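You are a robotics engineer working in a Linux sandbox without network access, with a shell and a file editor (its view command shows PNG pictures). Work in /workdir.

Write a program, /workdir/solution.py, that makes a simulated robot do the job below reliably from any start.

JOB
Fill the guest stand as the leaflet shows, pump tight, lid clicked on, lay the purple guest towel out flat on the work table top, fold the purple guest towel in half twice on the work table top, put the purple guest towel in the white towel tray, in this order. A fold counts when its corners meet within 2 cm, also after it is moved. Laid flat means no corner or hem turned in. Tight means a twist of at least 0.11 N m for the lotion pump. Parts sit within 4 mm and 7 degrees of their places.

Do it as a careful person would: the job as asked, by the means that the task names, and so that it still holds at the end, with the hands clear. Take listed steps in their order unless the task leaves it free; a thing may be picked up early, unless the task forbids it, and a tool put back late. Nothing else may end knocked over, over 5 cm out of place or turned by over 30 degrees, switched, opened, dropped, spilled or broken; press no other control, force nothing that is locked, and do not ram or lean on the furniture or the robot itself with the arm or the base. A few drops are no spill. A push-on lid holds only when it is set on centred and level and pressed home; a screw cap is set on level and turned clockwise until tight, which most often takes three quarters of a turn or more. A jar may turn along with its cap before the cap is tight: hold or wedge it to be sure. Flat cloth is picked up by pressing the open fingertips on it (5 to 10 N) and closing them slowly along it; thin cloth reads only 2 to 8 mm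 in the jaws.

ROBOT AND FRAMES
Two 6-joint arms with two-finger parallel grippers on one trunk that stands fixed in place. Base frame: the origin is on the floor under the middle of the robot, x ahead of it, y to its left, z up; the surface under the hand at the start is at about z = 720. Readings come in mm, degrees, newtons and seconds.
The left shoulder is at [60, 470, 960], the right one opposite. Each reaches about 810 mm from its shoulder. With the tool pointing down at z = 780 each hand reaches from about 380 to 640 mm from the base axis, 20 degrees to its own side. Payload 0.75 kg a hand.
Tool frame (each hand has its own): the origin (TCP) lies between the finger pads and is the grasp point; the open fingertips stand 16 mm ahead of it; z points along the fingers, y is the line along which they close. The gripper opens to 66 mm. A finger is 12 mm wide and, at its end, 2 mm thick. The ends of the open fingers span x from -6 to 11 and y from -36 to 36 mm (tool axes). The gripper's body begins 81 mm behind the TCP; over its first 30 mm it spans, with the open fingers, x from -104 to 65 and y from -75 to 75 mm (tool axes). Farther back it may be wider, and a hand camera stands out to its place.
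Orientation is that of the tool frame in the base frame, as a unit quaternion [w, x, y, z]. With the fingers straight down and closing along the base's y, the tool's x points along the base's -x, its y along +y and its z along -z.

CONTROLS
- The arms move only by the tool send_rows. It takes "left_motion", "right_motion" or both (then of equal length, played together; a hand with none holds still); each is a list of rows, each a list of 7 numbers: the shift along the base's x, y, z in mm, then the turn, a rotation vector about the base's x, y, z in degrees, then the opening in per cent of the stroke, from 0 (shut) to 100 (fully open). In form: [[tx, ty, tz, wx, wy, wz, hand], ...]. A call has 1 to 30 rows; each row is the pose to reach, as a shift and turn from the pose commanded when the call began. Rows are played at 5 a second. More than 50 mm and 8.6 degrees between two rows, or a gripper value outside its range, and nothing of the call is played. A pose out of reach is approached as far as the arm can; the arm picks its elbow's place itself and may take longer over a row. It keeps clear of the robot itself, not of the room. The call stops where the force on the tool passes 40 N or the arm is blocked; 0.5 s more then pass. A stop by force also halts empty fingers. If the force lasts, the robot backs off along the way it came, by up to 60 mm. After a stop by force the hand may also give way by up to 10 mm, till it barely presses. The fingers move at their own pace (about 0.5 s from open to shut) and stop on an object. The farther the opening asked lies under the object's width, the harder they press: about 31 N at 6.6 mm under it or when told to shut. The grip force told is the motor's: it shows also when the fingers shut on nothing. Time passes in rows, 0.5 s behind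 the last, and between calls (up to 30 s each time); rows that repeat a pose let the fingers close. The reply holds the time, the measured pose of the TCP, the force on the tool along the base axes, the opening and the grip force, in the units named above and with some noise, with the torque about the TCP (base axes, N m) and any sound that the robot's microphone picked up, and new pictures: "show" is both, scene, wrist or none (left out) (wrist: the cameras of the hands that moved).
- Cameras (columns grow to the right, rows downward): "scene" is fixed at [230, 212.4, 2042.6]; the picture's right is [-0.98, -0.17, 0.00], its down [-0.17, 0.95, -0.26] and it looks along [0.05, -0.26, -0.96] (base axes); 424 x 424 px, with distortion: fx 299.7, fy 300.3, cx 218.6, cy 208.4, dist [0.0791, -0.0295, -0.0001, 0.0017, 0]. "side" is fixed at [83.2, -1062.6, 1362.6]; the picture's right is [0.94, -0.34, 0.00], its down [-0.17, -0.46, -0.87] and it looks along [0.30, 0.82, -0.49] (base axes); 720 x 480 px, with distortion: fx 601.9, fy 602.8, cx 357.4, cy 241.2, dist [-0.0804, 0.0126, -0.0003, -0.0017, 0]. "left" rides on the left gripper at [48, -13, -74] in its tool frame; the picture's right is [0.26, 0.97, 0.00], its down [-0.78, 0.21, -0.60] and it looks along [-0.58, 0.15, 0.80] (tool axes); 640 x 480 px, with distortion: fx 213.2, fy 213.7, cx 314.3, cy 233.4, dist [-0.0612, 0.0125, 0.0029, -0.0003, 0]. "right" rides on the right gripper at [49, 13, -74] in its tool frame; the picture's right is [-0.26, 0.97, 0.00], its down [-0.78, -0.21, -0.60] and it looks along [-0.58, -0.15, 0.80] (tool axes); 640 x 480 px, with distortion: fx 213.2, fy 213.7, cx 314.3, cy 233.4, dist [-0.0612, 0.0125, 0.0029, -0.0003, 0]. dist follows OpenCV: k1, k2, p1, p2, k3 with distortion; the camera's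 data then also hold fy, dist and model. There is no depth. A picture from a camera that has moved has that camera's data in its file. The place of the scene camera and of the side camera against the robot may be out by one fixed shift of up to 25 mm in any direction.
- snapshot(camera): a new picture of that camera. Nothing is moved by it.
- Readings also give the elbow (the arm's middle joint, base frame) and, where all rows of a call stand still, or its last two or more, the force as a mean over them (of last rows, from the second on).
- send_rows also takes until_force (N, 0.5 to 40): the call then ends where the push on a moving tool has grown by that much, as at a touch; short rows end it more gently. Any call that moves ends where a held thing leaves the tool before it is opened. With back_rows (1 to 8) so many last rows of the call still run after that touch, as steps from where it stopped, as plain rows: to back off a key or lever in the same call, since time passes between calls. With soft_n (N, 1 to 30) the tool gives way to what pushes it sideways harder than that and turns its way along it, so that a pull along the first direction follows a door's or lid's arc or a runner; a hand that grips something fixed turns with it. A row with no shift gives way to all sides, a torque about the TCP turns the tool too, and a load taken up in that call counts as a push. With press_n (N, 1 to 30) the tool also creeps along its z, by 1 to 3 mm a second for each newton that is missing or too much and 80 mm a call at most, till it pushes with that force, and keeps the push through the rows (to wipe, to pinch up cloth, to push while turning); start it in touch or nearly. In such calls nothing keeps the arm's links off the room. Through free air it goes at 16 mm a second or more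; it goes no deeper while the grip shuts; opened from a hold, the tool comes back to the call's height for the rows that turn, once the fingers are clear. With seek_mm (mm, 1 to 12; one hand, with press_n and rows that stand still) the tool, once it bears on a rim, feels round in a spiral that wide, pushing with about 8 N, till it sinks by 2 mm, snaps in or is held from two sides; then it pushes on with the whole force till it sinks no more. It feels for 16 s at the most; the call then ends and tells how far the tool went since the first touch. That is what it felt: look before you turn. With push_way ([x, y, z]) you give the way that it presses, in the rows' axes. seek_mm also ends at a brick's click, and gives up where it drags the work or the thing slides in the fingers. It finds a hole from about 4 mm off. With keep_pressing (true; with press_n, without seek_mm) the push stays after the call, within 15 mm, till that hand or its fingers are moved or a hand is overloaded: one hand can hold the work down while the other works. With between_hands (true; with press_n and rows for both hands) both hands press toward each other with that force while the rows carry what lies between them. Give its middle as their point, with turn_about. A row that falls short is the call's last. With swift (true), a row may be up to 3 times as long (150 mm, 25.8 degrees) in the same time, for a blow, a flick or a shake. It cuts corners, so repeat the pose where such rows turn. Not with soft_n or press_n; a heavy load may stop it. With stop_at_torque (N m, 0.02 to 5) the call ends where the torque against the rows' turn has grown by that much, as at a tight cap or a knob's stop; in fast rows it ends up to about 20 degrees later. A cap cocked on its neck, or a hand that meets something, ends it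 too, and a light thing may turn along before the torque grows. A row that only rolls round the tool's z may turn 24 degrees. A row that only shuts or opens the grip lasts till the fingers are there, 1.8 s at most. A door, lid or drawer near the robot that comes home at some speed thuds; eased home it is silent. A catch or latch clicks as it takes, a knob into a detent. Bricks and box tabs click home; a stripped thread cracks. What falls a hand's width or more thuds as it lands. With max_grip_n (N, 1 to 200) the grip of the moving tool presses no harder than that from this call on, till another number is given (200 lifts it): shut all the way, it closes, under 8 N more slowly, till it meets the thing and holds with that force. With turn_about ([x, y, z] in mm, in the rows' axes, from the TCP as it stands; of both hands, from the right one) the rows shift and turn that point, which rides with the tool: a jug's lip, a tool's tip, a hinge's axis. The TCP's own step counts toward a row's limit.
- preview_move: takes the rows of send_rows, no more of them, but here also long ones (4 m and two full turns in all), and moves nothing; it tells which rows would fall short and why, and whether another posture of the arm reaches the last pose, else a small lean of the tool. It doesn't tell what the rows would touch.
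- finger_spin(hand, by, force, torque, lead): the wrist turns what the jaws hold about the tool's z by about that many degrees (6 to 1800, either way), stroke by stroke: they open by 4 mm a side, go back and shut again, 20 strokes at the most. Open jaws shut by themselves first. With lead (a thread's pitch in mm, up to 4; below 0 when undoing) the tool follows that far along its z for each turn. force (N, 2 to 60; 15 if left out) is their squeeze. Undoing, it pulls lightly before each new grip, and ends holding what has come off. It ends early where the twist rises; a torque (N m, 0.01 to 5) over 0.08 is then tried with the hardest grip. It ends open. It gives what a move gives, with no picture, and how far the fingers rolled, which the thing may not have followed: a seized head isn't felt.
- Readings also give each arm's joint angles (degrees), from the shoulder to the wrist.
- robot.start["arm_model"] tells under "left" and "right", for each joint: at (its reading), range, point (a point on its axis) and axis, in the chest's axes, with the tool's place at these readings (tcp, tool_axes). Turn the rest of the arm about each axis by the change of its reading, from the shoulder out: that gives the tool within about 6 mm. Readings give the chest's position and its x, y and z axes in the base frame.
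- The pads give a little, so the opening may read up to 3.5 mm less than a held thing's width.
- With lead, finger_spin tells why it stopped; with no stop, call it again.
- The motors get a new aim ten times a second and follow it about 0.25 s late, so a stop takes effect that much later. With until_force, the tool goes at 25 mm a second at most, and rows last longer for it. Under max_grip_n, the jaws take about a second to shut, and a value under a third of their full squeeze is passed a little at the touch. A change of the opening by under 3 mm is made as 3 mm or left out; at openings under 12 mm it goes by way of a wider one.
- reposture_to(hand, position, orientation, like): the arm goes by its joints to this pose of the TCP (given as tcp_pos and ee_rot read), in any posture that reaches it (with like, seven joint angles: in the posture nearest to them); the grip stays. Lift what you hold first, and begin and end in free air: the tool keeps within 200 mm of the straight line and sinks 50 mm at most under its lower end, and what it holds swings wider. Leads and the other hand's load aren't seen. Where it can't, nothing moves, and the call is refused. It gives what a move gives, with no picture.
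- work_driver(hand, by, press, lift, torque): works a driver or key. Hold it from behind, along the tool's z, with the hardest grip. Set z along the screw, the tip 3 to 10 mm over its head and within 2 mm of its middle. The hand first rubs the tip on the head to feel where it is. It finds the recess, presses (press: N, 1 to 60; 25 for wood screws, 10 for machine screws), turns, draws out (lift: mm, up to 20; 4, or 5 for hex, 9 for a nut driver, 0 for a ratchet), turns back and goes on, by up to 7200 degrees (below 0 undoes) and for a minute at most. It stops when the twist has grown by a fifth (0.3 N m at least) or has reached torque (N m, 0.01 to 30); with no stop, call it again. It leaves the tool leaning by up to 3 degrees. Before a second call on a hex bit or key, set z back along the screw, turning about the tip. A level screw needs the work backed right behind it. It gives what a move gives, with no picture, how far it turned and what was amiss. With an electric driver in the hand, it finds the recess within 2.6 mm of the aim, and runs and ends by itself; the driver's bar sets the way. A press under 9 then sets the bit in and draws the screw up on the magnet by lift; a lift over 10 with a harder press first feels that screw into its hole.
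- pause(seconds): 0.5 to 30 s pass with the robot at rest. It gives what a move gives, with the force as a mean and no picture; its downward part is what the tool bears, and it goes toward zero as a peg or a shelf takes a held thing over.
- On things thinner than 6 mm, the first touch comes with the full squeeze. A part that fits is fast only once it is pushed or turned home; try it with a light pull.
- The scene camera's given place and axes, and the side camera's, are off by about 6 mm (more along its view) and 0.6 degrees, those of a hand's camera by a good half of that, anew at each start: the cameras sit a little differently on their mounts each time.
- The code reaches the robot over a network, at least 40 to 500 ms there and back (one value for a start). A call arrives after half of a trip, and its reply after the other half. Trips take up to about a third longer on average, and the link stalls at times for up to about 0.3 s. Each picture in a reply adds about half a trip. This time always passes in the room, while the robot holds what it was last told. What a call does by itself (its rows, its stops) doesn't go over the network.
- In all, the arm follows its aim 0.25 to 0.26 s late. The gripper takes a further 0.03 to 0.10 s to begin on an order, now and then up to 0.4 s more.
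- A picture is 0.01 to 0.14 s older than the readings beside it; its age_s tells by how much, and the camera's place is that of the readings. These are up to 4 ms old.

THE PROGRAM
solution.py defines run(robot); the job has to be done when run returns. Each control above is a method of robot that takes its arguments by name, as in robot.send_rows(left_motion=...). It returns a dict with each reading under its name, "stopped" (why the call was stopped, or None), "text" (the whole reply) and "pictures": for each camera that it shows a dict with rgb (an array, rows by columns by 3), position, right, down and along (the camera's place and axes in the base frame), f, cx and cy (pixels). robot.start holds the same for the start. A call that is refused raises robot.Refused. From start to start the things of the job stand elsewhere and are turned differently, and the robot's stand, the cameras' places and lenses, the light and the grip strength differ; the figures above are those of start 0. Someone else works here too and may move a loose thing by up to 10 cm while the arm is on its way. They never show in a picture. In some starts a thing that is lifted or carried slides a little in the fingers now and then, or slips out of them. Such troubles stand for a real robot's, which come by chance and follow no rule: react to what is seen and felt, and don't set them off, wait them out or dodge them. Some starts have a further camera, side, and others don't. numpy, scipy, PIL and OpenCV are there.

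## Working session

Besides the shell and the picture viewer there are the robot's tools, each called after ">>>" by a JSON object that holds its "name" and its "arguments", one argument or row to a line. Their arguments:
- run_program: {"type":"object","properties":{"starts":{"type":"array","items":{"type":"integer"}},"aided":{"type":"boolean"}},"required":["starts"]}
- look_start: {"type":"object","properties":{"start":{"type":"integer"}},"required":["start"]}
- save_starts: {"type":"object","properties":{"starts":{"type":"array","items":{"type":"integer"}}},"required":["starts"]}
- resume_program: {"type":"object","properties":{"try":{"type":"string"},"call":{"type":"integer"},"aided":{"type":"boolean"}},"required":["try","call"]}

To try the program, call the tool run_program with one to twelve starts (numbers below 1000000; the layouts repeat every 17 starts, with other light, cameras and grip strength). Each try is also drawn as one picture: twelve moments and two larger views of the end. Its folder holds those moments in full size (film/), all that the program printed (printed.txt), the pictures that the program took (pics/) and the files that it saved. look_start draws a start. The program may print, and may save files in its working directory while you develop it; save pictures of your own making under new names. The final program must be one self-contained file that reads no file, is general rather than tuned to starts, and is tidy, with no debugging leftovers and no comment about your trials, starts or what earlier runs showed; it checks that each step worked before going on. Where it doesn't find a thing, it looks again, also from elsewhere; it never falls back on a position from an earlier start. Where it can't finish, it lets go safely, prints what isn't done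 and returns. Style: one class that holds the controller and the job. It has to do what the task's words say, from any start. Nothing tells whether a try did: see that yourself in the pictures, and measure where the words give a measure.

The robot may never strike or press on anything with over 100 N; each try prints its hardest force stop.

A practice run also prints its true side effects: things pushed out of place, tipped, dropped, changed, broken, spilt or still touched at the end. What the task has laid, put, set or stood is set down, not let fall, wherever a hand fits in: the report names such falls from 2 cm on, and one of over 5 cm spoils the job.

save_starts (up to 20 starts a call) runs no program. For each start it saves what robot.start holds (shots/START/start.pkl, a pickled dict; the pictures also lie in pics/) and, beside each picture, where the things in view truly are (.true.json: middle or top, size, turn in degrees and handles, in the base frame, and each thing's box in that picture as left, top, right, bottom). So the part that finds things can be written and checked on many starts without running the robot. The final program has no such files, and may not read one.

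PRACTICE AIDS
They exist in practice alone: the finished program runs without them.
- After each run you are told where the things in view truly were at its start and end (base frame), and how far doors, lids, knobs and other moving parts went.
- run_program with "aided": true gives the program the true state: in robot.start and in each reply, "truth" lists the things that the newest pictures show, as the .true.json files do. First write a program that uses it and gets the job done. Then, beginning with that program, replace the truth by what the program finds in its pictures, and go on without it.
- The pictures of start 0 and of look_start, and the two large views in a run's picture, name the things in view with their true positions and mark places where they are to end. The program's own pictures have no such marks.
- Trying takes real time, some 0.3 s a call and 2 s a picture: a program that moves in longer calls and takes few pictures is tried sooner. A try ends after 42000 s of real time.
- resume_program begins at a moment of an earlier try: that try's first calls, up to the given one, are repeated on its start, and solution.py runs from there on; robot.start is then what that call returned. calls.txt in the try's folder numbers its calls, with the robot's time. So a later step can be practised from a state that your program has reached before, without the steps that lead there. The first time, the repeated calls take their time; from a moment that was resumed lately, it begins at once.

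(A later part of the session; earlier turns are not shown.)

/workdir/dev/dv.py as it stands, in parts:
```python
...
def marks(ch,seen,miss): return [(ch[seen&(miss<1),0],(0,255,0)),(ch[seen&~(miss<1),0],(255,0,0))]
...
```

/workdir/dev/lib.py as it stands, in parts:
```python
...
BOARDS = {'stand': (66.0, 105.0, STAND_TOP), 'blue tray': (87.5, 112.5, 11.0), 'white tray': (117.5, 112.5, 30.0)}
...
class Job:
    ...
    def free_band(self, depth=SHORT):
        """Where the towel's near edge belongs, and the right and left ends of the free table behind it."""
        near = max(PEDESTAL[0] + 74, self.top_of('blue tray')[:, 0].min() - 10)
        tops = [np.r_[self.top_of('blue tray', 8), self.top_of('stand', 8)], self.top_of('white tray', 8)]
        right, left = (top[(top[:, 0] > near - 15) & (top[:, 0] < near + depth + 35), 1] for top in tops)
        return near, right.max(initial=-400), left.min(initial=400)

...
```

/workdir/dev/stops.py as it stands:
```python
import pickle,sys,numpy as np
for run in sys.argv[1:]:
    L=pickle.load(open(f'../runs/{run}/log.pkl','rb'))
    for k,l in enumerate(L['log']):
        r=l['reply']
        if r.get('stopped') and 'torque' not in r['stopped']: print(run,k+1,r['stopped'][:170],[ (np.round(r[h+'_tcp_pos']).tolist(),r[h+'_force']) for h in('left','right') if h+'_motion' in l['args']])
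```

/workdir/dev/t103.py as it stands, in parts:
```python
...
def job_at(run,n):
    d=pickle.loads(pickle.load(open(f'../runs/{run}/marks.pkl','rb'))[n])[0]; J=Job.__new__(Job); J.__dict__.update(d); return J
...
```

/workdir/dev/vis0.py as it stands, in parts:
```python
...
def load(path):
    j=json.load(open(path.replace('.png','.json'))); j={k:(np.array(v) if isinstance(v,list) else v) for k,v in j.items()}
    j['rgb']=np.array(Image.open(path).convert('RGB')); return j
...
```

```bash
cd /workdir/dev; cat ../runs/057_start59/printed.txt | head -40; python stops.py 057_start59 2>&1 | head -30; grep -n "def calib" -A14 hooks.py; head -c 5000 ../runs/057_start59/log.txt | cut -c1-220
```

```text
a corner of the towel could not be taken
an arm was stopped: stopped in row 4 (right hand): the force on the tool passed its limit at 74 N (the readings are from after the stop); the commanded pose is now the measured one
a corner of the towel could not be taken
a corner of the towel could not be taken
a corner of the towel could not be taken
an arm was stopped: out of reach
CAPPED
057_start59 40 stopped in row 12 (right hand): the force on the tool passed its limit at 53 N (the readings are from after the stop); the commanded pose is now the measured one [([303.0, -6.0, 762.0], [-1.7, 3.9, -2.3]), ([341.0, -351.0, 780.0], [-1.3, -0.3, 0.6])]
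057_start59 115 stopped in row 13 (right hand): the force on the tool passed its limit at 62 N (the readings are from after the stop); the commanded pose is now the measured one [([295.0, -35.0, 756.0], [-2.7, 6.2, 0.6]), ([318.0, -324.0, 771.0], [1.2, -1.6, 14.8])]
057_start59 116 stopped in row 4 (right hand): the force on the tool passed its limit at 74 N (the readings are from after the stop); the commanded pose is now the measured one [([285.0, -34.0, 754.0], [-3.4, 7.3, 1.1]), ([319.0, -324.0, 771.0], [-3.5, -1.8, 4.9])]
057_start59 151 stopped in row 8 (right hand): the force on the tool passed its limit at 47 N (the readings are from after the stop); the commanded pose is now the measured one [([340.0, -320.0, 741.0], [-1.1, 0.1, 6.4])]
057_start59 258 stopped in row 7 (right hand): the force on the tool passed its limit at 41 N (the readings are from after the stop); the commanded pose is now the measured one [([260.0, -124.0, 745.0], [-0.5, 0.0, -0.5]), ([372.0, -343.0, 753.0], [1.3, 0.8, 6.3])]
057_start59 294 stopped in row 8 (right hand): the force on the tool passed its limit at 42 N (the readings are from after the stop); the commanded pose is now the measured one [([350.0, -328.0, 742.0], [0.0, 0.2, 6.7])]
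057_start59 432 stopped in row 4 (right hand): the force on the tool passed its limit at 41 N (the readings are from after the stop); the commanded pose is now the measured one [([506.0, -317.0, 763.0], [0.0, 0.9, 5.0])]
057_start59 434 stopped in row 5 (right hand): the force on the tool passed its limit at 52 N (the readings are from after the stop); the commanded pose is now the measured one [([507.0, -318.0, 763.0], [-3.8, -1.7, 7.4])]
057_start59 435 stopped in row 8 (right hand): the held thing left the tool; the commanded pose is now the measured one [([508.0, -317.0, 763.0], [-2.2, -0.3, 4.5])]
057_start59 438 stopped in row 8 (right hand): the held thing left the tool; the commanded pose is now the measured one [([522.0, -326.0, 760.0], [-3.0, -0.4, 5.5])]
057_start59 441 stopped in row 4 (right hand): the force on the tool passed its limit at 46 N (the readings are from after the stop); the commanded pose is now the measured one [([529.0, -323.0, 760.0], [-5.6, -2.1, 2.3])]
057_start59 466 stopped in row 6 (right hand): the force on the tool passed its limit at 51 N (the readings are from after the stop); the commanded pose is now the measured one [([270.0, -314.0, 744.0], [-1.9, -0.6, 6.3])]
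50:def calib(J):
51-    v = J.look('right'); J.stand_by('left'); J.find_board(v, 'blue tray'); J.find_board(v, 'stand')
52-    J.look_down('right', J.board('blue tray')[:3, 3]); J.look_down('right', J.board('stand')[:3, 3], 220, 40)
53-    J.locate_board('left', 'white tray', [420, 280]); J.look_down('left', J.board('white tray')[:2, 3] + [-30, -130], 230, -50)
54-def show_corners(o, cs): say('outline', round(area_of(o) / LONG / SHORT, 2), [(c.point.round().astype(int).tolist(), round(c.angle), round(c.flaw)) for c in cs])
outline 0.3 [([351, -193], 87, 3), ([570, -43], 74, 8), ([386, 19], 117, 8), ([349, 18], 20, 2)]
seen 11 (11) [[344, 19, 724], [419, -93, 723], [344, -180, 723], [556, -42, 723]] 0.3 778.0 gap 66.0 66.0
  pressed left -15 0 [-2.6  1.  -3. ] [-5.2, 6.5, 10.1]
  closed 2.4
  pressed right 78 0 [ 0.1 -0.4  0.2] [-2.9, -2.5, 13.1]
  closed 4.1
    led 26 [-2.   0.4 -2.5] [-1.2 -1.4 -1.9]
    led 27 [1.5 2.  2.3] [-0.1  0.3  3.6]
  span 250 14.7 2.2 3.8
    led 28 [0.9 1.6 2.4] [ 0.3 -0.7  3.8]
  span 265 15.6 2.2 3.8
    led 29 [1.5 1.  0.8] [ 1.1 -0.6  4.7]
  span 280 14.3 2.2 3.8
    led 30 [-0.4  1.3  5.9] [ 1.  -0.3  5.3]
  span 295 14.9 2.2 3.8
    led 31 [ 1.1  0.7 -1.3] [ 1.  -0.4  4.6]
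  span 310 14.7 2.2 3.8
    led 32 [0.2 1.5 3.9] [-0.1 -1.2  4.6]
  span 325 16.5 2.2 3.8
    led 33 [0.8 2.5 3.7] [ 0.4 -0.7  0.2]
  span 340 15.6 2.2 3.8
    led 34 [-0.1  1.   2.6] [ 0.6 -0.9  3.7]
  span 355 13.5 2.2 3.8
    led 35 [-0.   2.7  6.2] [ 0.9 -0.8  1.3]
  span 370 16.7 2.2 3.8
taut [-50, 50] 373 36 (36) [[393, 39, 1072], [434, -225, 869], [412, -363, 1059], [437, -81, 907]] 0.21 1108.0 gap 2.2 3.8
    led 37 [0.6 0.3 3.8] [ 0.7 -1.6  7. ]
  STOP 40 stopped in row 12 (right hand): the force on the tool passed its limit at 53 N (the readings are from after the stop); the commanded pose is now the measured one ['stops so far: 1, the hardest at 53 N', 'stoppe
    led 40 [32.  13.1 13.1] [ 59.5 -10.9  33. ]
    led 41 [ 0.3  0.5 -1.8] [ 4.5 -1.2 -0.2]
    led 42 [ 0.2 -2.8  7.5] [-1.3  1.2  0.3]
    led 43 [ 0.7 -0.1  0.6] [-4.3  0.3 -1.1]
  length 398.72327185831426
outline 0.53 [([241, -336], 29, 4), ([265, -465], 85, 9), ([492, -255], 96, 2), ([473, -114], 91, 2), ([274, 12], 60, 13), ([240, -307], 85, 38)]
seen 47 (47) [[271, 29, 723], [489, -246, 723], [265, -352, 728], [471, -107, 728]] 0.49 768.0 gap 63.8 65.5
  pressed left -72 0 [-1.1  1.1 -1.5] [-2.2, 4.9, 15.7]
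  closed 5.0
  pressed right 154 0 [-0.2 -0.7  1.8] [0.2, 1.2, 13.7]
  closed 2.6
    led 63 [-6.9 -0.7 -3.6] [-0.2  1.5 -1.1]
    led 64 [-6.3 -4.3  5.9] [-3.4  5.7  0.6]
  span 250 6.9 4.6 1.9
taut [-50, 50] 240 65 (65) [[388, -33, 1059], [405, -6, 758], [365, -263, 723], [406, -301, 1073]] 0.1 1083.0 gap 4.6 1.9
    led 66 [ 0.1 -1.  10. ] [-3.5  4.2  2.1]
    led 69 [ 5.4 -0.9 -1. ] [ 6.  -4.  -2.3]
    led 70 [ 4.7 -4.   6.7] [-1.1 -4.  -0.5]
    led 71 [-2.1  0.9 -1.8] [0.4 0.3 1.1]
  length 265.0509704309288
outline 0.92 [([360, -384], 85, 6), ([658, -228], 90, 3), ([517, 11], 93, 3), ([292, -112], 96, 3), ([282, -118], 81, 4), ([241, -145], 98, 4)]
seen 76 (76) [[237, -132, 723], [517, 21, 723], [653, -219, 723], [351, -366, 728]] 0.91 753.0 gap 64.8 66.0
  pressed left -1 32 [ 0.7 -1.9  0.5] [3.6, -7.1, 9.1]
  closed 3.8
outline 0.98 [([362, -383], 89, 5), ([659, -205], 94, 3), ([511, 27], 97, 4), ([219, -159], 89, 2)]
seen 94 (94) [[215, -148, 726], [513, 36, 723], [655, -198, 723], [353, -366, 728]] 0.96 753.0 gap 64.8 66.0
  pressed left -180 20 [-0.8 -1.6  0.3] [3.2, -5.4, 10.3]
  closed 4.3
  pressed right 31 24 [0.3 0.2 3.5] [0.7, 0.4, 18.5]
  closed 4.3
    led 109 [-4.   0.6 11.7] [-2.   0.9 -0.2]
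    led 110 [-3.9 -4.  -6.9] [-1.3  7.1  1.6]
  span 322 4.7 3.8 4.3
taut [-50, 50] 311 111 (111) [[403, -338, 1053], [399, -6, 1046], [375, -7, 802], [443, -350, 825]] 0.09 1080.0 gap 3.8 4.3
    led 112 [ 2.6  1.  -3.6] [ 0.1 -2.6  3.6]
  STOP 115 stopped in row 13 (right hand): the force on the tool passed its limit at 62 N (the readings are from after the stop); the commanded pose is now the measured one ['stops so far: 2, the hardest at 62 N', 'stopp
    led 115 [24.8 -0.4  7. ] [36.5  0.4 24.2]
  STOP 116 stopped in row 4 (right hand): the force on the tool passed its limit at 74 N (the readings are from after the stop); the commanded pose is now the measured one ['stops so far: 3, the hardest at 74 N', 'stoppe
    led 116 [14.9  0.2  4.4] [36.7  0.3 24.5]
outline 1.03 [([256, -350], 82, 9), ([294, -358], 91, 5), ([580, -313], 20, 3), ([533, 19], 90, 3), ([260, -11], 96, 4)]
seen 123 (123) [[291, -330, 756], [259, 1, 723], [533, 28, 723], [542, -324, 744]] 0.95 759.0 gap 65.5 66.0
  pressed right -81 12 [0.1 0.9 1.4] [-1.9, -4.0, 14.1]
  closed 4.1
    led 131 [ 0.8 -0.5  5.3]
    led 132 [1.9 0.  3.4]
    led 135 [ 0.6  0.9 10.7]
    led 136 [ 0.6  0.9 -0.2]
    led 137 [-1.3 -0.8  0.5]
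outline 0.38 [([332, -369], 67, 7), ([519, -54], 89, 9), ([409, -13], 92, 3)]
seen 141 (141) [[428, -173, 723], [347, -343, 734], [468, -171, 749], [408, -5, 726]] 0.38 765.0 gap 65.5 66.0
  pressed left -112 12 [
```

```bash
cd /workdir/dev; for s in 75 78 81 82 83; do echo == $s; python stops.py 057_start$s 2>&1 | head -8 | cut -c1-260; done; ls ../runs/057_start59
```

```text
== 75
057_start75 79 stopped in row 8 (left hand): the held thing left the tool; the commanded pose is now the measured one [([495.0, 66.0, 738.0], [0.2, 0.4, 3.1])]
057_start75 303 stopped in row 5 (left hand): the force on the tool passed its limit at 40 N (the readings are from after the stop) (hand on the other arm); the commanded pose is now the [([342.0, 11.0, 807.0], [2.5, -3.5, -0.6])]
== 78
057_start78 59 stopped in row 5 (right hand): the held thing left the tool; the commanded pose is now the measured one [([486.0, -18.0, 757.0], [-4.1, -4.5, -0.1])]
057_start78 317 stopped in row 6 (left hand): the force on the tool passed its limit at 40 N (the readings are from after the stop) (hand on the other arm); the commanded pose is now the [([363.0, -3.0, 810.0], [0.3, -0.5, 2.3])]
== 81
057_start81 14 stopped in row 7 (left hand): the force on the tool passed its limit at 48 N (the readings are from after the stop); the commanded pose is now the measured one [([311.0, -86.0, 741.0], [-2.8, 4.6, 6.0])]
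057_start81 191 stopped in row 7 (right hand): the held thing left the tool; the commanded pose is now the measured one [([266.0, -165.0, 750.0], [1.0, 0.6, 1.3])]
057_start81 253 stopped in row 8 (right hand): the force on the tool passed its limit at 40 N (the readings are from after the stop); the commanded pose is now the measured one [([291.0, -344.0, 738.0], [-2.2, -1.2, 9.9])]
057_start81 254 stopped in row 8 (right hand): the held thing left the tool; the commanded pose is now the measured one [([293.0, -344.0, 738.0], [-0.5, 0.3, 2.7])]
057_start81 282 stopped in row 1 (right hand): the held thing left the tool; the commanded pose is now the measured one [([501.0, -247.0, 739.0], [-2.9, -1.2, 3.2])]
057_start81 361 stopped in row 8 (right hand): the held thing left the tool; the commanded pose is now the measured one [([256.0, -174.0, 746.0], [-1.4, -1.0, 2.8])]
== 82
057_start82 120 stopped in row 4 (right hand): the force on the tool passed its limit at 40 N (the readings are from after the stop); the commanded pose is now the measured one [([321.0, 112.0, 906.0], [4.4, -3.4, 0.7]), ([466.0, -26.0, 866.0], [-4.6, -6.3, -2
057_start82 219 stopped in row 7 (left hand): the held thing left the tool; the commanded pose is now the measured one [([294.0, 92.0, 738.0], [-0.9, 1.2, 4.3])]
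057_start82 436 stopped in row 6 (left hand): the held thing left the tool; the commanded pose is now the measured one [([288.0, 92.0, 740.0], [-1.2, 1.2, 5.5])]
== 83
057_start83 29 stopped in row 8 (right hand): the held thing left the tool; the commanded pose is now the measured one [([321.0, -174.0, 739.0], [2.0, 0.6, 2.9])]
057_start83 51 stopped in row 7 (left hand): the held thing left the tool; the commanded pose is now the measured one [([311.0, 14.0, 739.0], [0.3, -1.0, 3.9])]
057_start83 64 stopped in row 10 (left hand): the held thing left the tool; the commanded pose is now the measured one [([502.0, 48.0, 972.0], [6.9, -6.7, 2.4]), ([507.0, -226.0, 982.0], [2.8, 1.6, 1.3])]
057_start83 241 stopped in row 8 (right hand): the held thing left the tool; the commanded pose is now the measured one [([496.0, -144.0, 739.0], [0.5, -0.3, 4.8])]
057_start83 261 stopped in row 7 (left hand): the held thing left the tool; the commanded pose is now the measured one [([270.0, 56.0, 736.0], [0.0, -1.0, 5.0])]
057_start83 359 stopped in row 5 (left hand): the held thing left the tool; the commanded pose is now the measured one [([345.0, 199.0, 753.0], [1.5, -0.8, 5.0])]
calls.txt
film
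film.png
log.pkl
log.txt
marks.pkl
pics
printed.txt
solution.py
```

```bash
cd /workdir/dev; cat t103.py; cat hooks.py; sed -n 1,300p job_base.py
```

```text
from dd import *
import lib
lib.say=print
def job_at(run,n):
    d=pickle.loads(pickle.load(open(f'../runs/{run}/marks.pkl','rb'))[n])[0]; J=Job.__new__(Job); J.__dict__.update(d); return J
if __name__=='__main__':
    run='056_start65'; L=load(run); J=job_at(run,331)
    for v in L['views']:
        if 331<v['call']<335:
            cs=corners_of(*towel_outline([view_of(L,v)])); print(v['call'],v['hand'],[(c.point.round(),round(c.angle),round(c.flaw),J.corner_grasp(v['hand'],c,c.point) is not None) for c in cs])


# ================================================================ development only
import pickle, time, traceback
np.set_printoptions(suppress=True, linewidth=200, precision=1)
class Logged:
    def __init__(s, robot):
        s.robot, s.start, s.Refused, s.log, s.job, s.truth = robot, robot.start, robot.Refused, [], None, {}
        s.note(robot.start)
    def note(s, r):
        for t in r.get('truth') or []: s.truth[t['name']] = t
    def __getattr__(s, name):
        f = getattr(s.robot, name)
        def g(**k):
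            r = f(**k); s.note(r)
            light = dict(r); light['pictures'] = {c: {a: b for a, b in p.items() if a != 'rgb'} for c, p in (r.get('pictures') or {}).items()}
            s.log.append({'name': name, 'args': k, 'reply': light}); return r
        return g
def say(*a): print(*a, file=open('log.txt', 'a'))
def dev(robot, body):
    L = Logged(robot); views = []; L.marks, L.first, L.side = {}, 0, 'side' in robot.start['pictures']
    if SAVED and robot.start['time'] > 1:
        import base64; d, L.first, L.side, L.truth = pickle.loads(base64.b64decode(SAVED)); J = Job.__new__(Job); J.__dict__.update(d, robot=L)
    else: J = Job(L)
    look = J.look
    def spy(hand, *a, **k):
        v = look(hand, *a, **k); w = SimpleNamespace(cam=v.cam, pic={a: b for a, b in v.pic.items() if a != 'rgb'}, more=dict(boards={b: J.board(b) for b in BOARDS}, load=J.load, in_hand=J.in_hand, stands=dict(J.stands))); views.append((len(L.log), hand, w, J.pose(hand), J.gap(hand), dict(L.truth))); return v
    J.look = spy
    try: body(J, L)
    except Exception as e: print('CRASH', repr(e)); say(traceback.format_exc())
    pickle.dump(L.marks, open('marks.pkl', 'wb'))
    V = [dict(call=n, hand=h, cam=v.cam, pose=p, gap=g, truth=t, tag=getattr(v, 'tag', None), **v.more,
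              pic={a: b for a, b in v.pic.items() if a != 'rgb'}) for n, h, v, p, g, t in views]
    pickle.dump(dict(start=robot.start, log=L.log, views=V, state=J.state, cov=J.cov, mount=J.mount, table=J.table, opening=J.opening,
                     known=J.known), open('log.pkl', 'wb'))
NAMES = {'mug': 'tooth mug', 'flask': 'lotion flask', 'pot': 'cotton wool pot', 'dish': 'round soap dish', 'soap': 'round rose soap', 'pump': 'lotion pump', 'lid': 'wooden pot lid', 'brush': 'guest toothbrush', 'towel': 'purple guest towel', 'stand': 'guest stand'}
def rel(L, n):
    if NAMES[n] not in L.truth: return ''
    t, s = L.truth[NAMES[n]], L.truth['guest stand']; p = apply(inverse(board_pose([*s['centre'][:2], s['yaw'] + 90])), [*t['centre'][:2], t['foot_top_z'][0]])
    return 'TRUE %s %s tilt %s yaw %s' % (n, p.round(), t['tilt'], t['yaw'])
def extra(r): return [x[:150] for x in r['text'].split('\n') if not x.startswith(('left_', 'left joints', 'chest', 'right_', 'right joints', 'time', 'pictures', 'truth'))]
def tw(L):
    if 'purple guest towel' not in L.truth: return np.zeros((4, 3)), 0, 0
    t = L.truth['purple guest towel']; return np.array(t['own_corners']), t['lies_open'], t['top_z']
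def peek(J, L, tag, cam='side'):
    L.snapshot(camera=cam if L.side else 'scene'); c, o, z = tw(L); d = lambda a, b: np.linalg.norm((c[a] - c[b])[:2]).round(); say(tag, *(['SPREAD', max(d(a, b) for a in range(4) for b in range(4))] if tag.isupper() else []), len(L.log), '(%d)' % mark(J, L), c.round().astype(int).tolist(), o, z, 'gap', J.gap('left'), J.gap('right'))
def mark(J, L):
    d = {k: v for k, v in J.__dict__.items() if k not in ('robot', 'look')}; d['fresh'] = {}; d['reply'] = {k: v for k, v in J.reply.items() if k != 'pictures'}
    n = L.first + len(L.log); L.marks[n] = pickle.dumps((d, n, L.side, L.truth)); return n
def calib(J):
    v = J.look('right'); J.stand_by('left'); J.find_board(v, 'blue tray'); J.find_board(v, 'stand')
    J.look_down('right', J.board('blue tray')[:3, 3]); J.look_down('right', J.board('stand')[:3, 3], 220, 40)
    J.locate_board('left', 'white tray', [420, 280]); J.look_down('left', J.board('white tray')[:2, 3] + [-30, -130], 230, -50)
def show_corners(o, cs): say('outline', round(area_of(o) / LONG / SHORT, 2), [(c.point.round().astype(int).tolist(), round(c.angle), round(c.flaw)) for c in cs])


# ---------------------------------------------------------------- the job

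class Trouble(Exception):
    """A step that could not be done."""


class Job:
    """Drives both arms, keeps an estimate of where they and the things are, and does the job.

    The estimate is a Kalman filter. Per arm it holds six joint offsets, a shift and a small error
    that changes with posture; per board (the stand and the trays) its place and turn on the table."""

    DRIFT = np.array([1.0, 1.0, 1.0, 0.25, 0.25, 0.25])
    PLAY, CREEP = 0.1, 0.01
    CROWDED = 'the arm would meet the other arm'

    def __init__(self, robot):
        self.robot, self.reply = robot, robot.start
        self.arm = {hand: arm_of(robot.start, hand) for hand in HANDS}
        self.q = {hand: self.arm[hand]['at'] for hand in HANDS}
        self.opening = {hand: STROKE for hand in HANDS}
        self.part = {'left': np.arange(15), 'right': 15 + np.arange(15)}
        self.part.update({name: 30 + 3 * k + np.arange(3) for k, name in enumerate(BOARDS)})
        self.state, self.cov = np.zeros(39), np.eye(39)
        self.known, self.empty = set(), {'dish', 'flask', 'mug', 'socket'}
        self.table = {hand: np.array([200.0, 160, 100]) for hand in HANDS}
        self.trail = {hand: TRAIL.copy() for hand in HANDS}
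        self.trail_cov = {hand: TRAIL_SPREAD[:, None] ** 2 * np.diag([2, 1, 1, 1]) for hand in HANDS}
        self.aim, self.goal, self.stands, self.load, self.in_hand = {}, {}, {}, None, None
        self.mount, self.fresh, self.heard = {}, dict(robot.start['pictures']), ''
        self.adrift, self.taken_at, self.as_taken = set(), None, None
        self.hem, self.fold, self.near_misses, self.chance = [], None, 0, np.random.default_rng(0)
        for hand in HANDS:
            self.first_guess(hand)
            self.take(robot.start, hand)
            self.guess_aim(hand)
            self.fit_mount(hand, robot.start['pictures'][hand])

    # ------------------------------------------------------------ where the hands are

    def first_guess(self, hand):
        """The joints may be off by degrees, but over the table the tool's place is off by millimetres only."""
        arm = self.arm[hand]
        q, _ = arm_joints(arm, frame([440, 250 if hand == 'left' else -300, 820], tool_axes()), arm['at'], 30)
        mix = np.eye(15)
        mix[6:9, :6] = -arm_pose(arm, q)[1][:3]
        spread = np.r_[[1.8] * 6, [3.5] * 3, self.DRIFT]
        self.cov[np.ix_(self.part[hand], self.part[hand])] = mix @ np.diag(spread ** 2) @ mix.T

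    def reading(self, hand):
        w, x, y, z = self.reply[hand + '_ee_rot']
        return frame(self.reply[hand + '_tcp_pos'], Rotation.from_quat([x, y, z, w]).as_matrix())

    def take(self, reply, hand):
        self.reply = reply
        q, _ = arm_joints(self.arm[hand], self.reading(hand), np.array(reply[hand + '_joint angles'])[JOINTS])
        kept, drift = np.exp(-np.linalg.norm(q - self.q[hand]) / 60), self.part[hand][9:]
        self.state[drift] *= kept
        self.cov[drift] *= kept
        self.cov[:, drift] *= kept
        self.cov[drift, drift] += (1 - kept ** 2 + self.PLAY * (kept < 0.999)) * self.DRIFT ** 2
        self.cov[range(30, 39), range(30, 39)] += self.CREEP * np.tile([1, 1, 0.1], 3) * (kept < 0.999)
        self.trail_cov[hand][:, 0, 0] += 0.002 * (kept < 0.999) + 0.25 * (1 - kept) ** 2
        self.q[hand] = q

    def error_rows(self, hand, q):
        """The rows that give, from the state, how far the tool lies from its reading at q."""
        rows = np.zeros((6, len(self.state)))
        rows[:, self.part[hand]] = np.c_[arm_pose(self.arm[hand], q)[1], np.eye(6, 3), np.eye(6)]
        return rows

    def pose(self, hand, q=None):
        """Where the tool truly is, now or at the readings q."""
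        q = self.q[hand] if q is None else q
        return nudged(arm_pose(self.arm[hand], q)[0], self.error_rows(hand, q) @ self.state)

    def joints_for(self, hand, goal, q=None):
        """The readings at which the tool truly is at goal, and the room they leave to their limits."""
        q = self.q[hand] if q is None else q
        for _ in range(2):
            error = self.error_rows(hand, q) @ self.state
            q, room = arm_joints(self.arm[hand], nudged(goal, -error), q)
        return q, room

    def gap(self, hand):
        return self.reply[hand + '_opening']

    def push(self, hand):
        """How hard the hand presses down, in newtons."""
        return self.reply.get(hand + '_mean force', self.reply[hand + '_force'])[2]

    # ------------------------------------------------------------ moving

    def call(self, control, **arguments):
        """Use a control and take in its readings; gives why the robot stopped, or None."""
        reply = getattr(self.robot, control)(**arguments)
        self.fresh = dict(reply.get('pictures') or {})
        self.heard += ''.join(line for line in reply['text'].splitlines() if line.startswith('heard'))
        for hand in HANDS:
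            self.take(reply, hand)
        stopped = reply['stopped'] or next((why for why in (self.CROWDED, 'out of reach') if why in reply['text']), None)
        if stopped:
            say('  STOP', len(self.robot.log), reply['stopped'], extra(reply))
            for hand in (hand for hand in HANDS if hand + '_motion' in arguments):
                self.guess_aim(hand)
                self.adrift.add(hand)
        return stopped

    def glide(self, paths, openings=None, speed=150.0, show=False, touch=False, pressed=False, **options):
        """Move hands through lists of true poses, together; returns why the robot stopped, or None.

        While a joint moves it is commanded ahead by as much as it trails, which is learnt on the way.
        With touch the path may end inside something, which the soft arm then presses on; pressed paths
        go on from where the last one ended and are commanded as they are."""
        paths = {hand: [self.goal[hand] if pressed else self.pose(hand)] + list(np.reshape(path, (-1, 4, 4)))
                 for hand, path in paths.items()}
        legs = np.array([[offset(b, a) for a, b in zip(path, path[1:])] for path in paths.values()])
        legs = np.maximum(np.linalg.norm(legs[..., :3], axis=2) / speed, np.linalg.norm(legs[..., 3:], axis=2) / 36)
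        knots = np.r_[0, np.cumsum(legs.max(0) + 1e-3)]
        count = int(np.ceil(5 * knots[-1] + min(2.0, 10 * knots[-1])))
        pace = np.minimum(np.minimum(np.arange(count) + 1, count - np.arange(count)), 3.0)
        times = knots[-1] * np.cumsum(pace) / pace.sum()
        commands, ends, sizes = {}, {}, dict(self.opening)
        for hand, path in paths.items():
            q, way, aims = self.q[hand], np.zeros(6), [self.aim[hand]]
            for pose in along_path(path, knots, times):
                before, q = q, within_range(self.arm[hand], self.joints_for(hand, pose, q)[0])
                way = np.clip(way + (q - before) / 0.08, -1, 1) * (not pressed)
                aims.append(self.aim_for(hand, q, way))
            ends[hand], self.goal[hand] = (aims[-1], way, self.aim_for(hand, q, 0 * way)), self.pose(hand, q)
            commands[hand] = [arm_pose(self.arm[hand], aim)[0] for aim in aims + [ends[hand][2]]]
        self.opening.update(openings or {})
        for rows in np.array_split(np.arange(1, count + 2), count // 28 + 1):
            motions = {}
            for hand in paths:
                size = np.interp(rows, [0, count], [sizes[hand], self.opening[hand]]) * 100 / STROKE
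                motions[hand + '_motion'] = self.rows_for([commands[hand][k] for k in np.r_[rows[0] - 1, rows]], size)
            stopped = self.call('send_rows', show='wrist' if show and rows[-1] > count else 'none', **motions, **options)
            if stopped:
                return stopped
        for hand, (aim, way, self.aim[hand]) in ends.items():
            if touch or pressed:
                continue
            miss = np.inf if hand in self.adrift else np.linalg.norm(offset(self.goal[hand], self.pose(hand))[:3])
            self.adrift.discard(hand)
            if miss < 14:
                self.learn_trail(hand, aim, way)
            if miss > 7:
                self.guess_aim(hand)
        return None

    def aim_for(self, hand, q, way):
        """The command under which the joints come to q, moving this way."""
        return q + (trail_terms(self.arm[hand], q, way) * self.trail[hand]).sum(1)

    def learn_trail(self, hand, aim, way):
        """Learn from where the joints have stopped; an offset means that the command is not where it was thought to be."""
        terms, cov = trail_terms(self.arm[hand], self.q[hand], way), self.trail_cov[hand]
        for j in np.flatnonzero(np.abs(way) > 0.99):
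            gain = cov[j] @ terms[j] / (terms[j] @ cov[j] @ terms[j] + 0.14 ** 2)
            self.trail[hand][j] += gain * np.clip(aim[j] - self.q[hand][j] - terms[j] @ self.trail[hand][j], -1.5, 1.5)
            cov[j] -= np.outer(gain, terms[j] @ cov[j])
        self.aim[hand] = self.aim[hand] - self.trail[hand][:, 0]
        self.trail[hand] = np.clip(self.trail[hand], TRAIL - 2.5 * TRAIL_SPREAD, TRAIL + 2.5 * TRAIL_SPREAD) * [0, 1, 1, 1]

    def guess_aim(self, hand):
        """The robot has chosen the command itself; take it to be the one under which the arm rests where it does."""
        self.aim[hand], self.goal[hand] = self.aim_for(hand, self.q[hand], np.zeros(6)), self.pose(hand)

    @staticmethod
    def rows_for(poses, sizes):
        """Rows that lead from the first pose through the others, within the limits on a row's length and turn."""
        rows, last = [], poses[0]
        for pose, size in zip(poses[1:], sizes):
            step = offset(pose, last)
            last = nudged(last, step / max(1.0, np.linalg.norm(step[:3]) / 49, np.linalg.norm(step[3:]) / 8.4))
            rows.append([*offset(last, poses[0]).tolist(), float(size)])
        return rows

    def move(self, hand, path, opening=None, **options):
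        return self.glide({hand: path}, None if opening is None else {hand: opening}, **options)

    def settle(self, hand, goal, within=0.6, tries=4):
        """Correct the hand until it is at goal."""
        for _ in range(tries):
            error = offset(goal, self.pose(hand))
            if np.linalg.norm(error * [1, 1, 0.5, 1, 1, 0.5]) < within:
                break
            self.move(hand, goal, speed=40)

    def grip(self, openings, rows=3):
        """Change the hands' openings over so many rows, with the arms still."""
        motions = {hand + '_motion': [[0.0] * 6 + [float(s) * 100 / STROKE]
                                      for s in np.r_[np.linspace(self.opening[hand], size, rows + 1)[1:], size]]
                   for hand, size in openings.items()}
        self.opening.update(openings)
        self.call('send_rows', **motions)

    # ------------------------------------------------------------ looking

    def fit_mount(self, hand, pic):
        """Find the camera's true place on the hand from the edges of the fingers."""
        given, edges = inverse(self.reading(hand)) @ camera_pose(pic), finger_edges(self.gap(hand))
        dark = np.ones(len(edges), bool), np.tile([-1.0, 0, 0], (len(edges), 1))
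        change = fit_edges(lab_image(pic['rgb']), lambda x: project(pic, nudged(given, x), edges), lambda x, c: dark,
                           np.zeros(6), [2.5] * 3 + [0.3] * 3, [24, 14, 8, 4, 2])[0]
        self.mount[hand] = nudged(given, change)

    def look(self, hand):
        """A view from the hand's camera, with the estimate brought up to date from the boards in it."""
        pic = self.fresh.pop(hand, None) or self.robot.snapshot(camera=hand)['pictures'][hand]
        view = SimpleNamespace(pic=pic, lab=lab_image(pic['rgb']), cam=self.pose(hand) @ self.mount[hand],
                               hidden=finger_mask(pic, self.mount[hand], self.gap(hand)), hand=hand)
        colour = table_colour(pic, view.cam, view.hidden)
        if colour is not None:
            self.table[hand] = colour
        view.tint = tint_of(pic['rgb'], self.table[hand])
        view.covered = view.hidden | self.load_mask(view)
        for name in sorted(self.known):
            self.sight(view, name)
        return view

    def board(self, name):
        return board_pose(self.state[self.part[name]])

    def fit_board(self, view, name, state, cov):
        """Fit a board's outline in a view; gives the new state and covariance, the share of its edges
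        that were found and how many those are."""
        rows = np.r_[self.error_rows(view.hand, self.q[view.hand]), np.eye(len(state))[self.part[name]]]
        start, spread = rows @ state, rows @ cov @ rows.T
        read = arm_pose(self.arm[view.hand], self.q[view.hand])[0]

        def camera(x):
            return inverse(board_pose(x[6:])) @ nudged(read, x[:6]) @ self.mount[view.hand]

        chords, contrast = board_outline(name, camera(start)[:3, 3], self.empty)
        pixels = project(view.pic, camera(start), chords[:, 0])
        free = ~blocked(apply(board_pose(start[6:]), chords[:, 0]), view.cam[:3, 3], self.cylinders()) & \
            (np.linalg.norm(chords[:, 0] - camera(start)[:3, 3], axis=1) < 480)
        shown = free & (sample(1 - view.covered, pixels, cv2.BORDER_CONSTANT) > 0)
        if shown.sum() < 30:
            return state, cov, 0.0, 0
        doubt = np.sqrt(sum((project(view.pic, camera(start + 0.1 * e), chords[shown, 0]) - pixels[shown]) ** 2
                            for e in np.linalg.cholesky(spread).T).sum(1)) / 0.1
        reaches = [r for r in (30, 20, 12, 8) if r < 4 * np.median(doubt)] + [5, 3]
        x, left, seen, miss = fit_edges(view.lab, lambda x: project(view.pic, camera(x), chords),
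                                        lambda x, c: (free & (sample(view.covered, c[:, 0]) == 0), contrast),
                                        start, spread, reaches)
        if seen.sum() < 30:
            return state, cov, 0.0, 0
        gain = cov @ rows.T @ np.linalg.inv(spread)
        found = miss[seen] < 1.0
        return state + gain @ (x - start), cov - gain @ (spread - left) @ gain.T, found.mean(), found.sum()

    def adopt(self, view, state, cov):
        self.state, self.cov = state, (cov + cov.T) / 2
        view.cam = self.pose(view.hand) @ self.mount[view.hand]

    def sight(self, view, name):
        """Update the estimate from a board; where it fits poorly, the arm or the board may have shifted."""
        state, cov, share, found = self.fit_board(view, name, self.state, self.cov)
        if found and share < 0.75:
            wider, loose = self.cov.copy(), np.r_[self.part[view.hand][9:], self.part[name]]
            wider[loose, loose] += np.r_[3 * self.DRIFT, 2.5, 2.5, 0.8] ** 2
            again = self.fit_board(view, name, self.state, wider)
            if again[2] > share + 0.12:
                state, cov, share, found = again
        if share > 0.55:
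            self.adopt(view, state, cov)
        elif found:
            self.find_board(view, name, 0.75, 70)

    def find_board(self, view, name, least=0.6, edges=30):
        """Search a view for a board, wherever it stands; tells whether it was found."""
        part, fits = self.part[name], []
        for guess in board_guesses(name, view):
            state, cov = self.state.copy(), self.cov.copy()
            state[part], cov[part], cov[:, part] = guess, 0, 0
            cov[part, part] = np.array([20.0, 20.0, 6.0]) ** 2
            fits.append(self.fit_board(view, name, state, cov))
        state, cov, share, found = max(fits, key=lambda fit: fit[3])
        if share < least or found < edges:
            return False
        self.adopt(view, state, cov)
        self.known.add(name)
        return True
```

```bash
cd /workdir/dev; cat > t105.py <<'E'
from t103 import *
import sys,glob
for run in sorted(glob.glob('../runs/%s*'%sys.argv[1])):
    run=run.split('/')[-1]
    M=pickle.load(open(f'../runs/{run}/marks.pkl','rb'))
    for n in (min(M),max(M)):
        d,_,_,T=pickle.loads(M[n]); J=job_at(run,n)
        print(run,n,J.known,[(b,J.state[J.part[b]].round()) for b in BOARDS],[(k[:9],np.round(t['centre'][:2]),t['yaw']) for k,t in T.items() if 'tray' in k or 'stand' in k], np.round(J.free_band()))
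E
python t105.py 057 | cut -c1-420 | sed 's/array//g' | awk 'NR%2==1'
```

```text
Traceback (most recent call last):
  File "/workdir/dev/t105.py", line 8, in <module>
    print(run,n,J.known,[(b,J.state[J.part[b]].round()) for b in BOARDS],[(k[:9],np.round(t['centre'][:2]),t['yaw']) for k,t in T.items() if 'tray' in k or 'stand' in k], np.round(J.free_band()))
                                                                                          ~^^^^^^^^^^
KeyError: 'centre'
```

```bash
cd /workdir/dev; sed -i "s/if 'tray' in k or 'stand' in k\]/if ('tray' in k or 'stand' in k) and 'centre' in t]/" t105.py;  python t105.py 057 | cut -c1-420 | sed 's/array//g' | awk 'NR%2==1'
```

```text
057_start55 9 {'stand', 'blue tray', 'white tray'} [('stand', ([ 461., -390.,   -0.])), ('blue tray', ([ 270., -410.,    5.])), ('white tray', ([350., 263.,   5.]))] [('guest sta', ([ 460., -390.]), -90.0), ('toiletrie', ([ 268., -412.]), -85.0), ('white tow', ([352., 260.]), -85.0), ('guest sta', ([ 780., -200.]), -102.0)] [ 254. -285.  141.]
057_start56 9 {'white tray', 'stand', 'blue tray'} [('stand', ([ 459., -398.,    1.])), ('blue tray', ([ 277., -397.,    1.])), ('white tray', ([403., 295., -33.]))] [('guest sta', ([ 460., -390.]), -90.0), ('toiletrie', ([ 278., -390.]), -90.0), ('white tow', ([403., 285.]), -123.0), ('guest sta', ([ 822., -254.]), -90.0)] [ 254. -283.  137.]
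057_start59 11 {'white tray'} [('stand', ([0., 0., 0.])), ('blue tray', ([0., 0., 0.])), ('white tray', ([423., 273.,  18.]))] [('guest sta', ([ 510., -390.]), -90.0), ('white tow', ([421., 283.]), -73.0), ('toiletrie', ([ 328., -390.]), -90.0), ('guest sta', ([ 853., -234.]), -83.0)] [ 254. -400.  130.]
057_start60 9 {'white tray', 'stand', 'blue tray'} [('stand', ([ 509., -393.,   -0.])), ('blue tray', ([ 316., -407.,   -1.])), ('white tray', ([431., 291.,  12.]))] [('guest sta', ([ 510., -390.]), -90.0), ('toiletrie', ([ 318., -407.]), -91.0), ('white tow', ([431., 292.]), -78.0), ('guest sta', ([ 860., -231.]), -93.0)] [ 254. -288.  156.]
057_start74 9 {'blue tray', 'white tray'} [('stand', ([0., 0., 0.])), ('blue tray', ([ 370., -391.,    1.])), ('white tray', ([454., 296., -12.]))] [('guest sta', ([ 560., -390.]), -90.0), ('toiletrie', ([ 371., -392.]), -89.0), ('white tow', ([455., 297.]), -102.0)] [ 271. -276.  163.]
057_start75 9 {'stand', 'blue tray', 'white tray'} [('stand', ([ 557., -391.,   -1.])), ('blue tray', ([ 363., -408.,    1.])), ('white tray', ([491., 305., -25.]))] [('guest sta', ([ 560., -390.]), -90.0), ('toiletrie', ([ 367., -410.]), -89.0), ('white tow', ([488., 303.]), -114.0), ('guest sta', ([ 870., -201.]), -88.0)] [ 265. -285.  153.]
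057_start76 9 {'stand', 'blue tray', 'white tray'} [('stand', ([ 510., -396.,   -0.])), ('blue tray', ([ 328., -394.,   -0.])), ('white tray', ([422., 277.,  17.]))] [('guest sta', ([ 510., -390.]), -90.0), ('toiletrie', ([ 328., -390.]), -90.0), ('white tow', ([421., 283.]), -73.0), ('guest sta', ([ 853., -234.]), -83.0)] [ 254. -281.  135.]
057_start77 9 {'white tray', 'stand', 'blue tray'} [('stand', ([ 509., -392.,   -0.])), ('blue tray', ([ 317., -408.,   -1.])), ('white tray', ([431., 291.,  13.]))] [('guest sta', ([ 510., -390.]), -90.0), ('toiletrie', ([ 318., -407.]), -91.0), ('white tow', ([431., 292.]), -78.0), ('guest sta', ([ 860., -231.]), -93.0)] [ 254. -287.  156.]
057_start78 9 {'white tray', 'stand', 'blue tray'} [('stand', ([ 586., -397.,    2.])), ('blue tray', ([ 375., -391.,   -1.])), ('white tray', ([467., 251.,  16.]))] [('guest sta', ([ 589., -392.]), -87.0), ('toiletrie', ([ 378., -390.]), -90.0), ('white tow', ([466., 252.]), -73.0), ('guest sta', ([ 929., -254.]), -91.0)] [ 276. -278.  110.]
057_start81 9 {'stand', 'blue tray', 'white tray'} [('stand', ([ 459., -492.,   -0.])), ('blue tray', ([ 278., -489.,   -0.])), ('white tray', ([364., 158.,  -2.]))] [('guest sta', ([ 460., -490.]), -90.0), ('white tow', ([363., 159.]), -92.0), ('toiletrie', ([ 278., -490.]), -90.0), ('guest sta', ([ 770., -351.]), -99.0)] [ 254. -376.   42.]
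057_start82 9 {'white tray', 'stand', 'blue tray'} [('stand', ([ 509., -388.,   -0.])), ('blue tray', ([ 320., -398.,    3.])), ('white tray', ([429., 296., -13.]))] [('guest sta', ([ 510., -390.]), -90.0), ('toiletrie', ([ 320., -402.]), -87.0), ('white tow', ([429., 293.]), -103.0), ('guest sta', ([ 861., -251.]), -97.0)] [ 254. -281.  160.]
057_start83 9 {'stand', 'blue tray', 'white tray'} [('stand', ([ 459., -393.,   -0.])), ('blue tray', ([ 277., -398.,   -1.])), ('white tray', ([390., 273.,  17.]))] [('guest sta', ([ 460., -390.]), -90.0), ('toiletrie', ([ 277., -397.]), -91.0), ('white tow', ([389., 272.]), -73.0), ('guest sta', ([ 794., -239.]), -93.0)] [ 254. -285.  130.]
```

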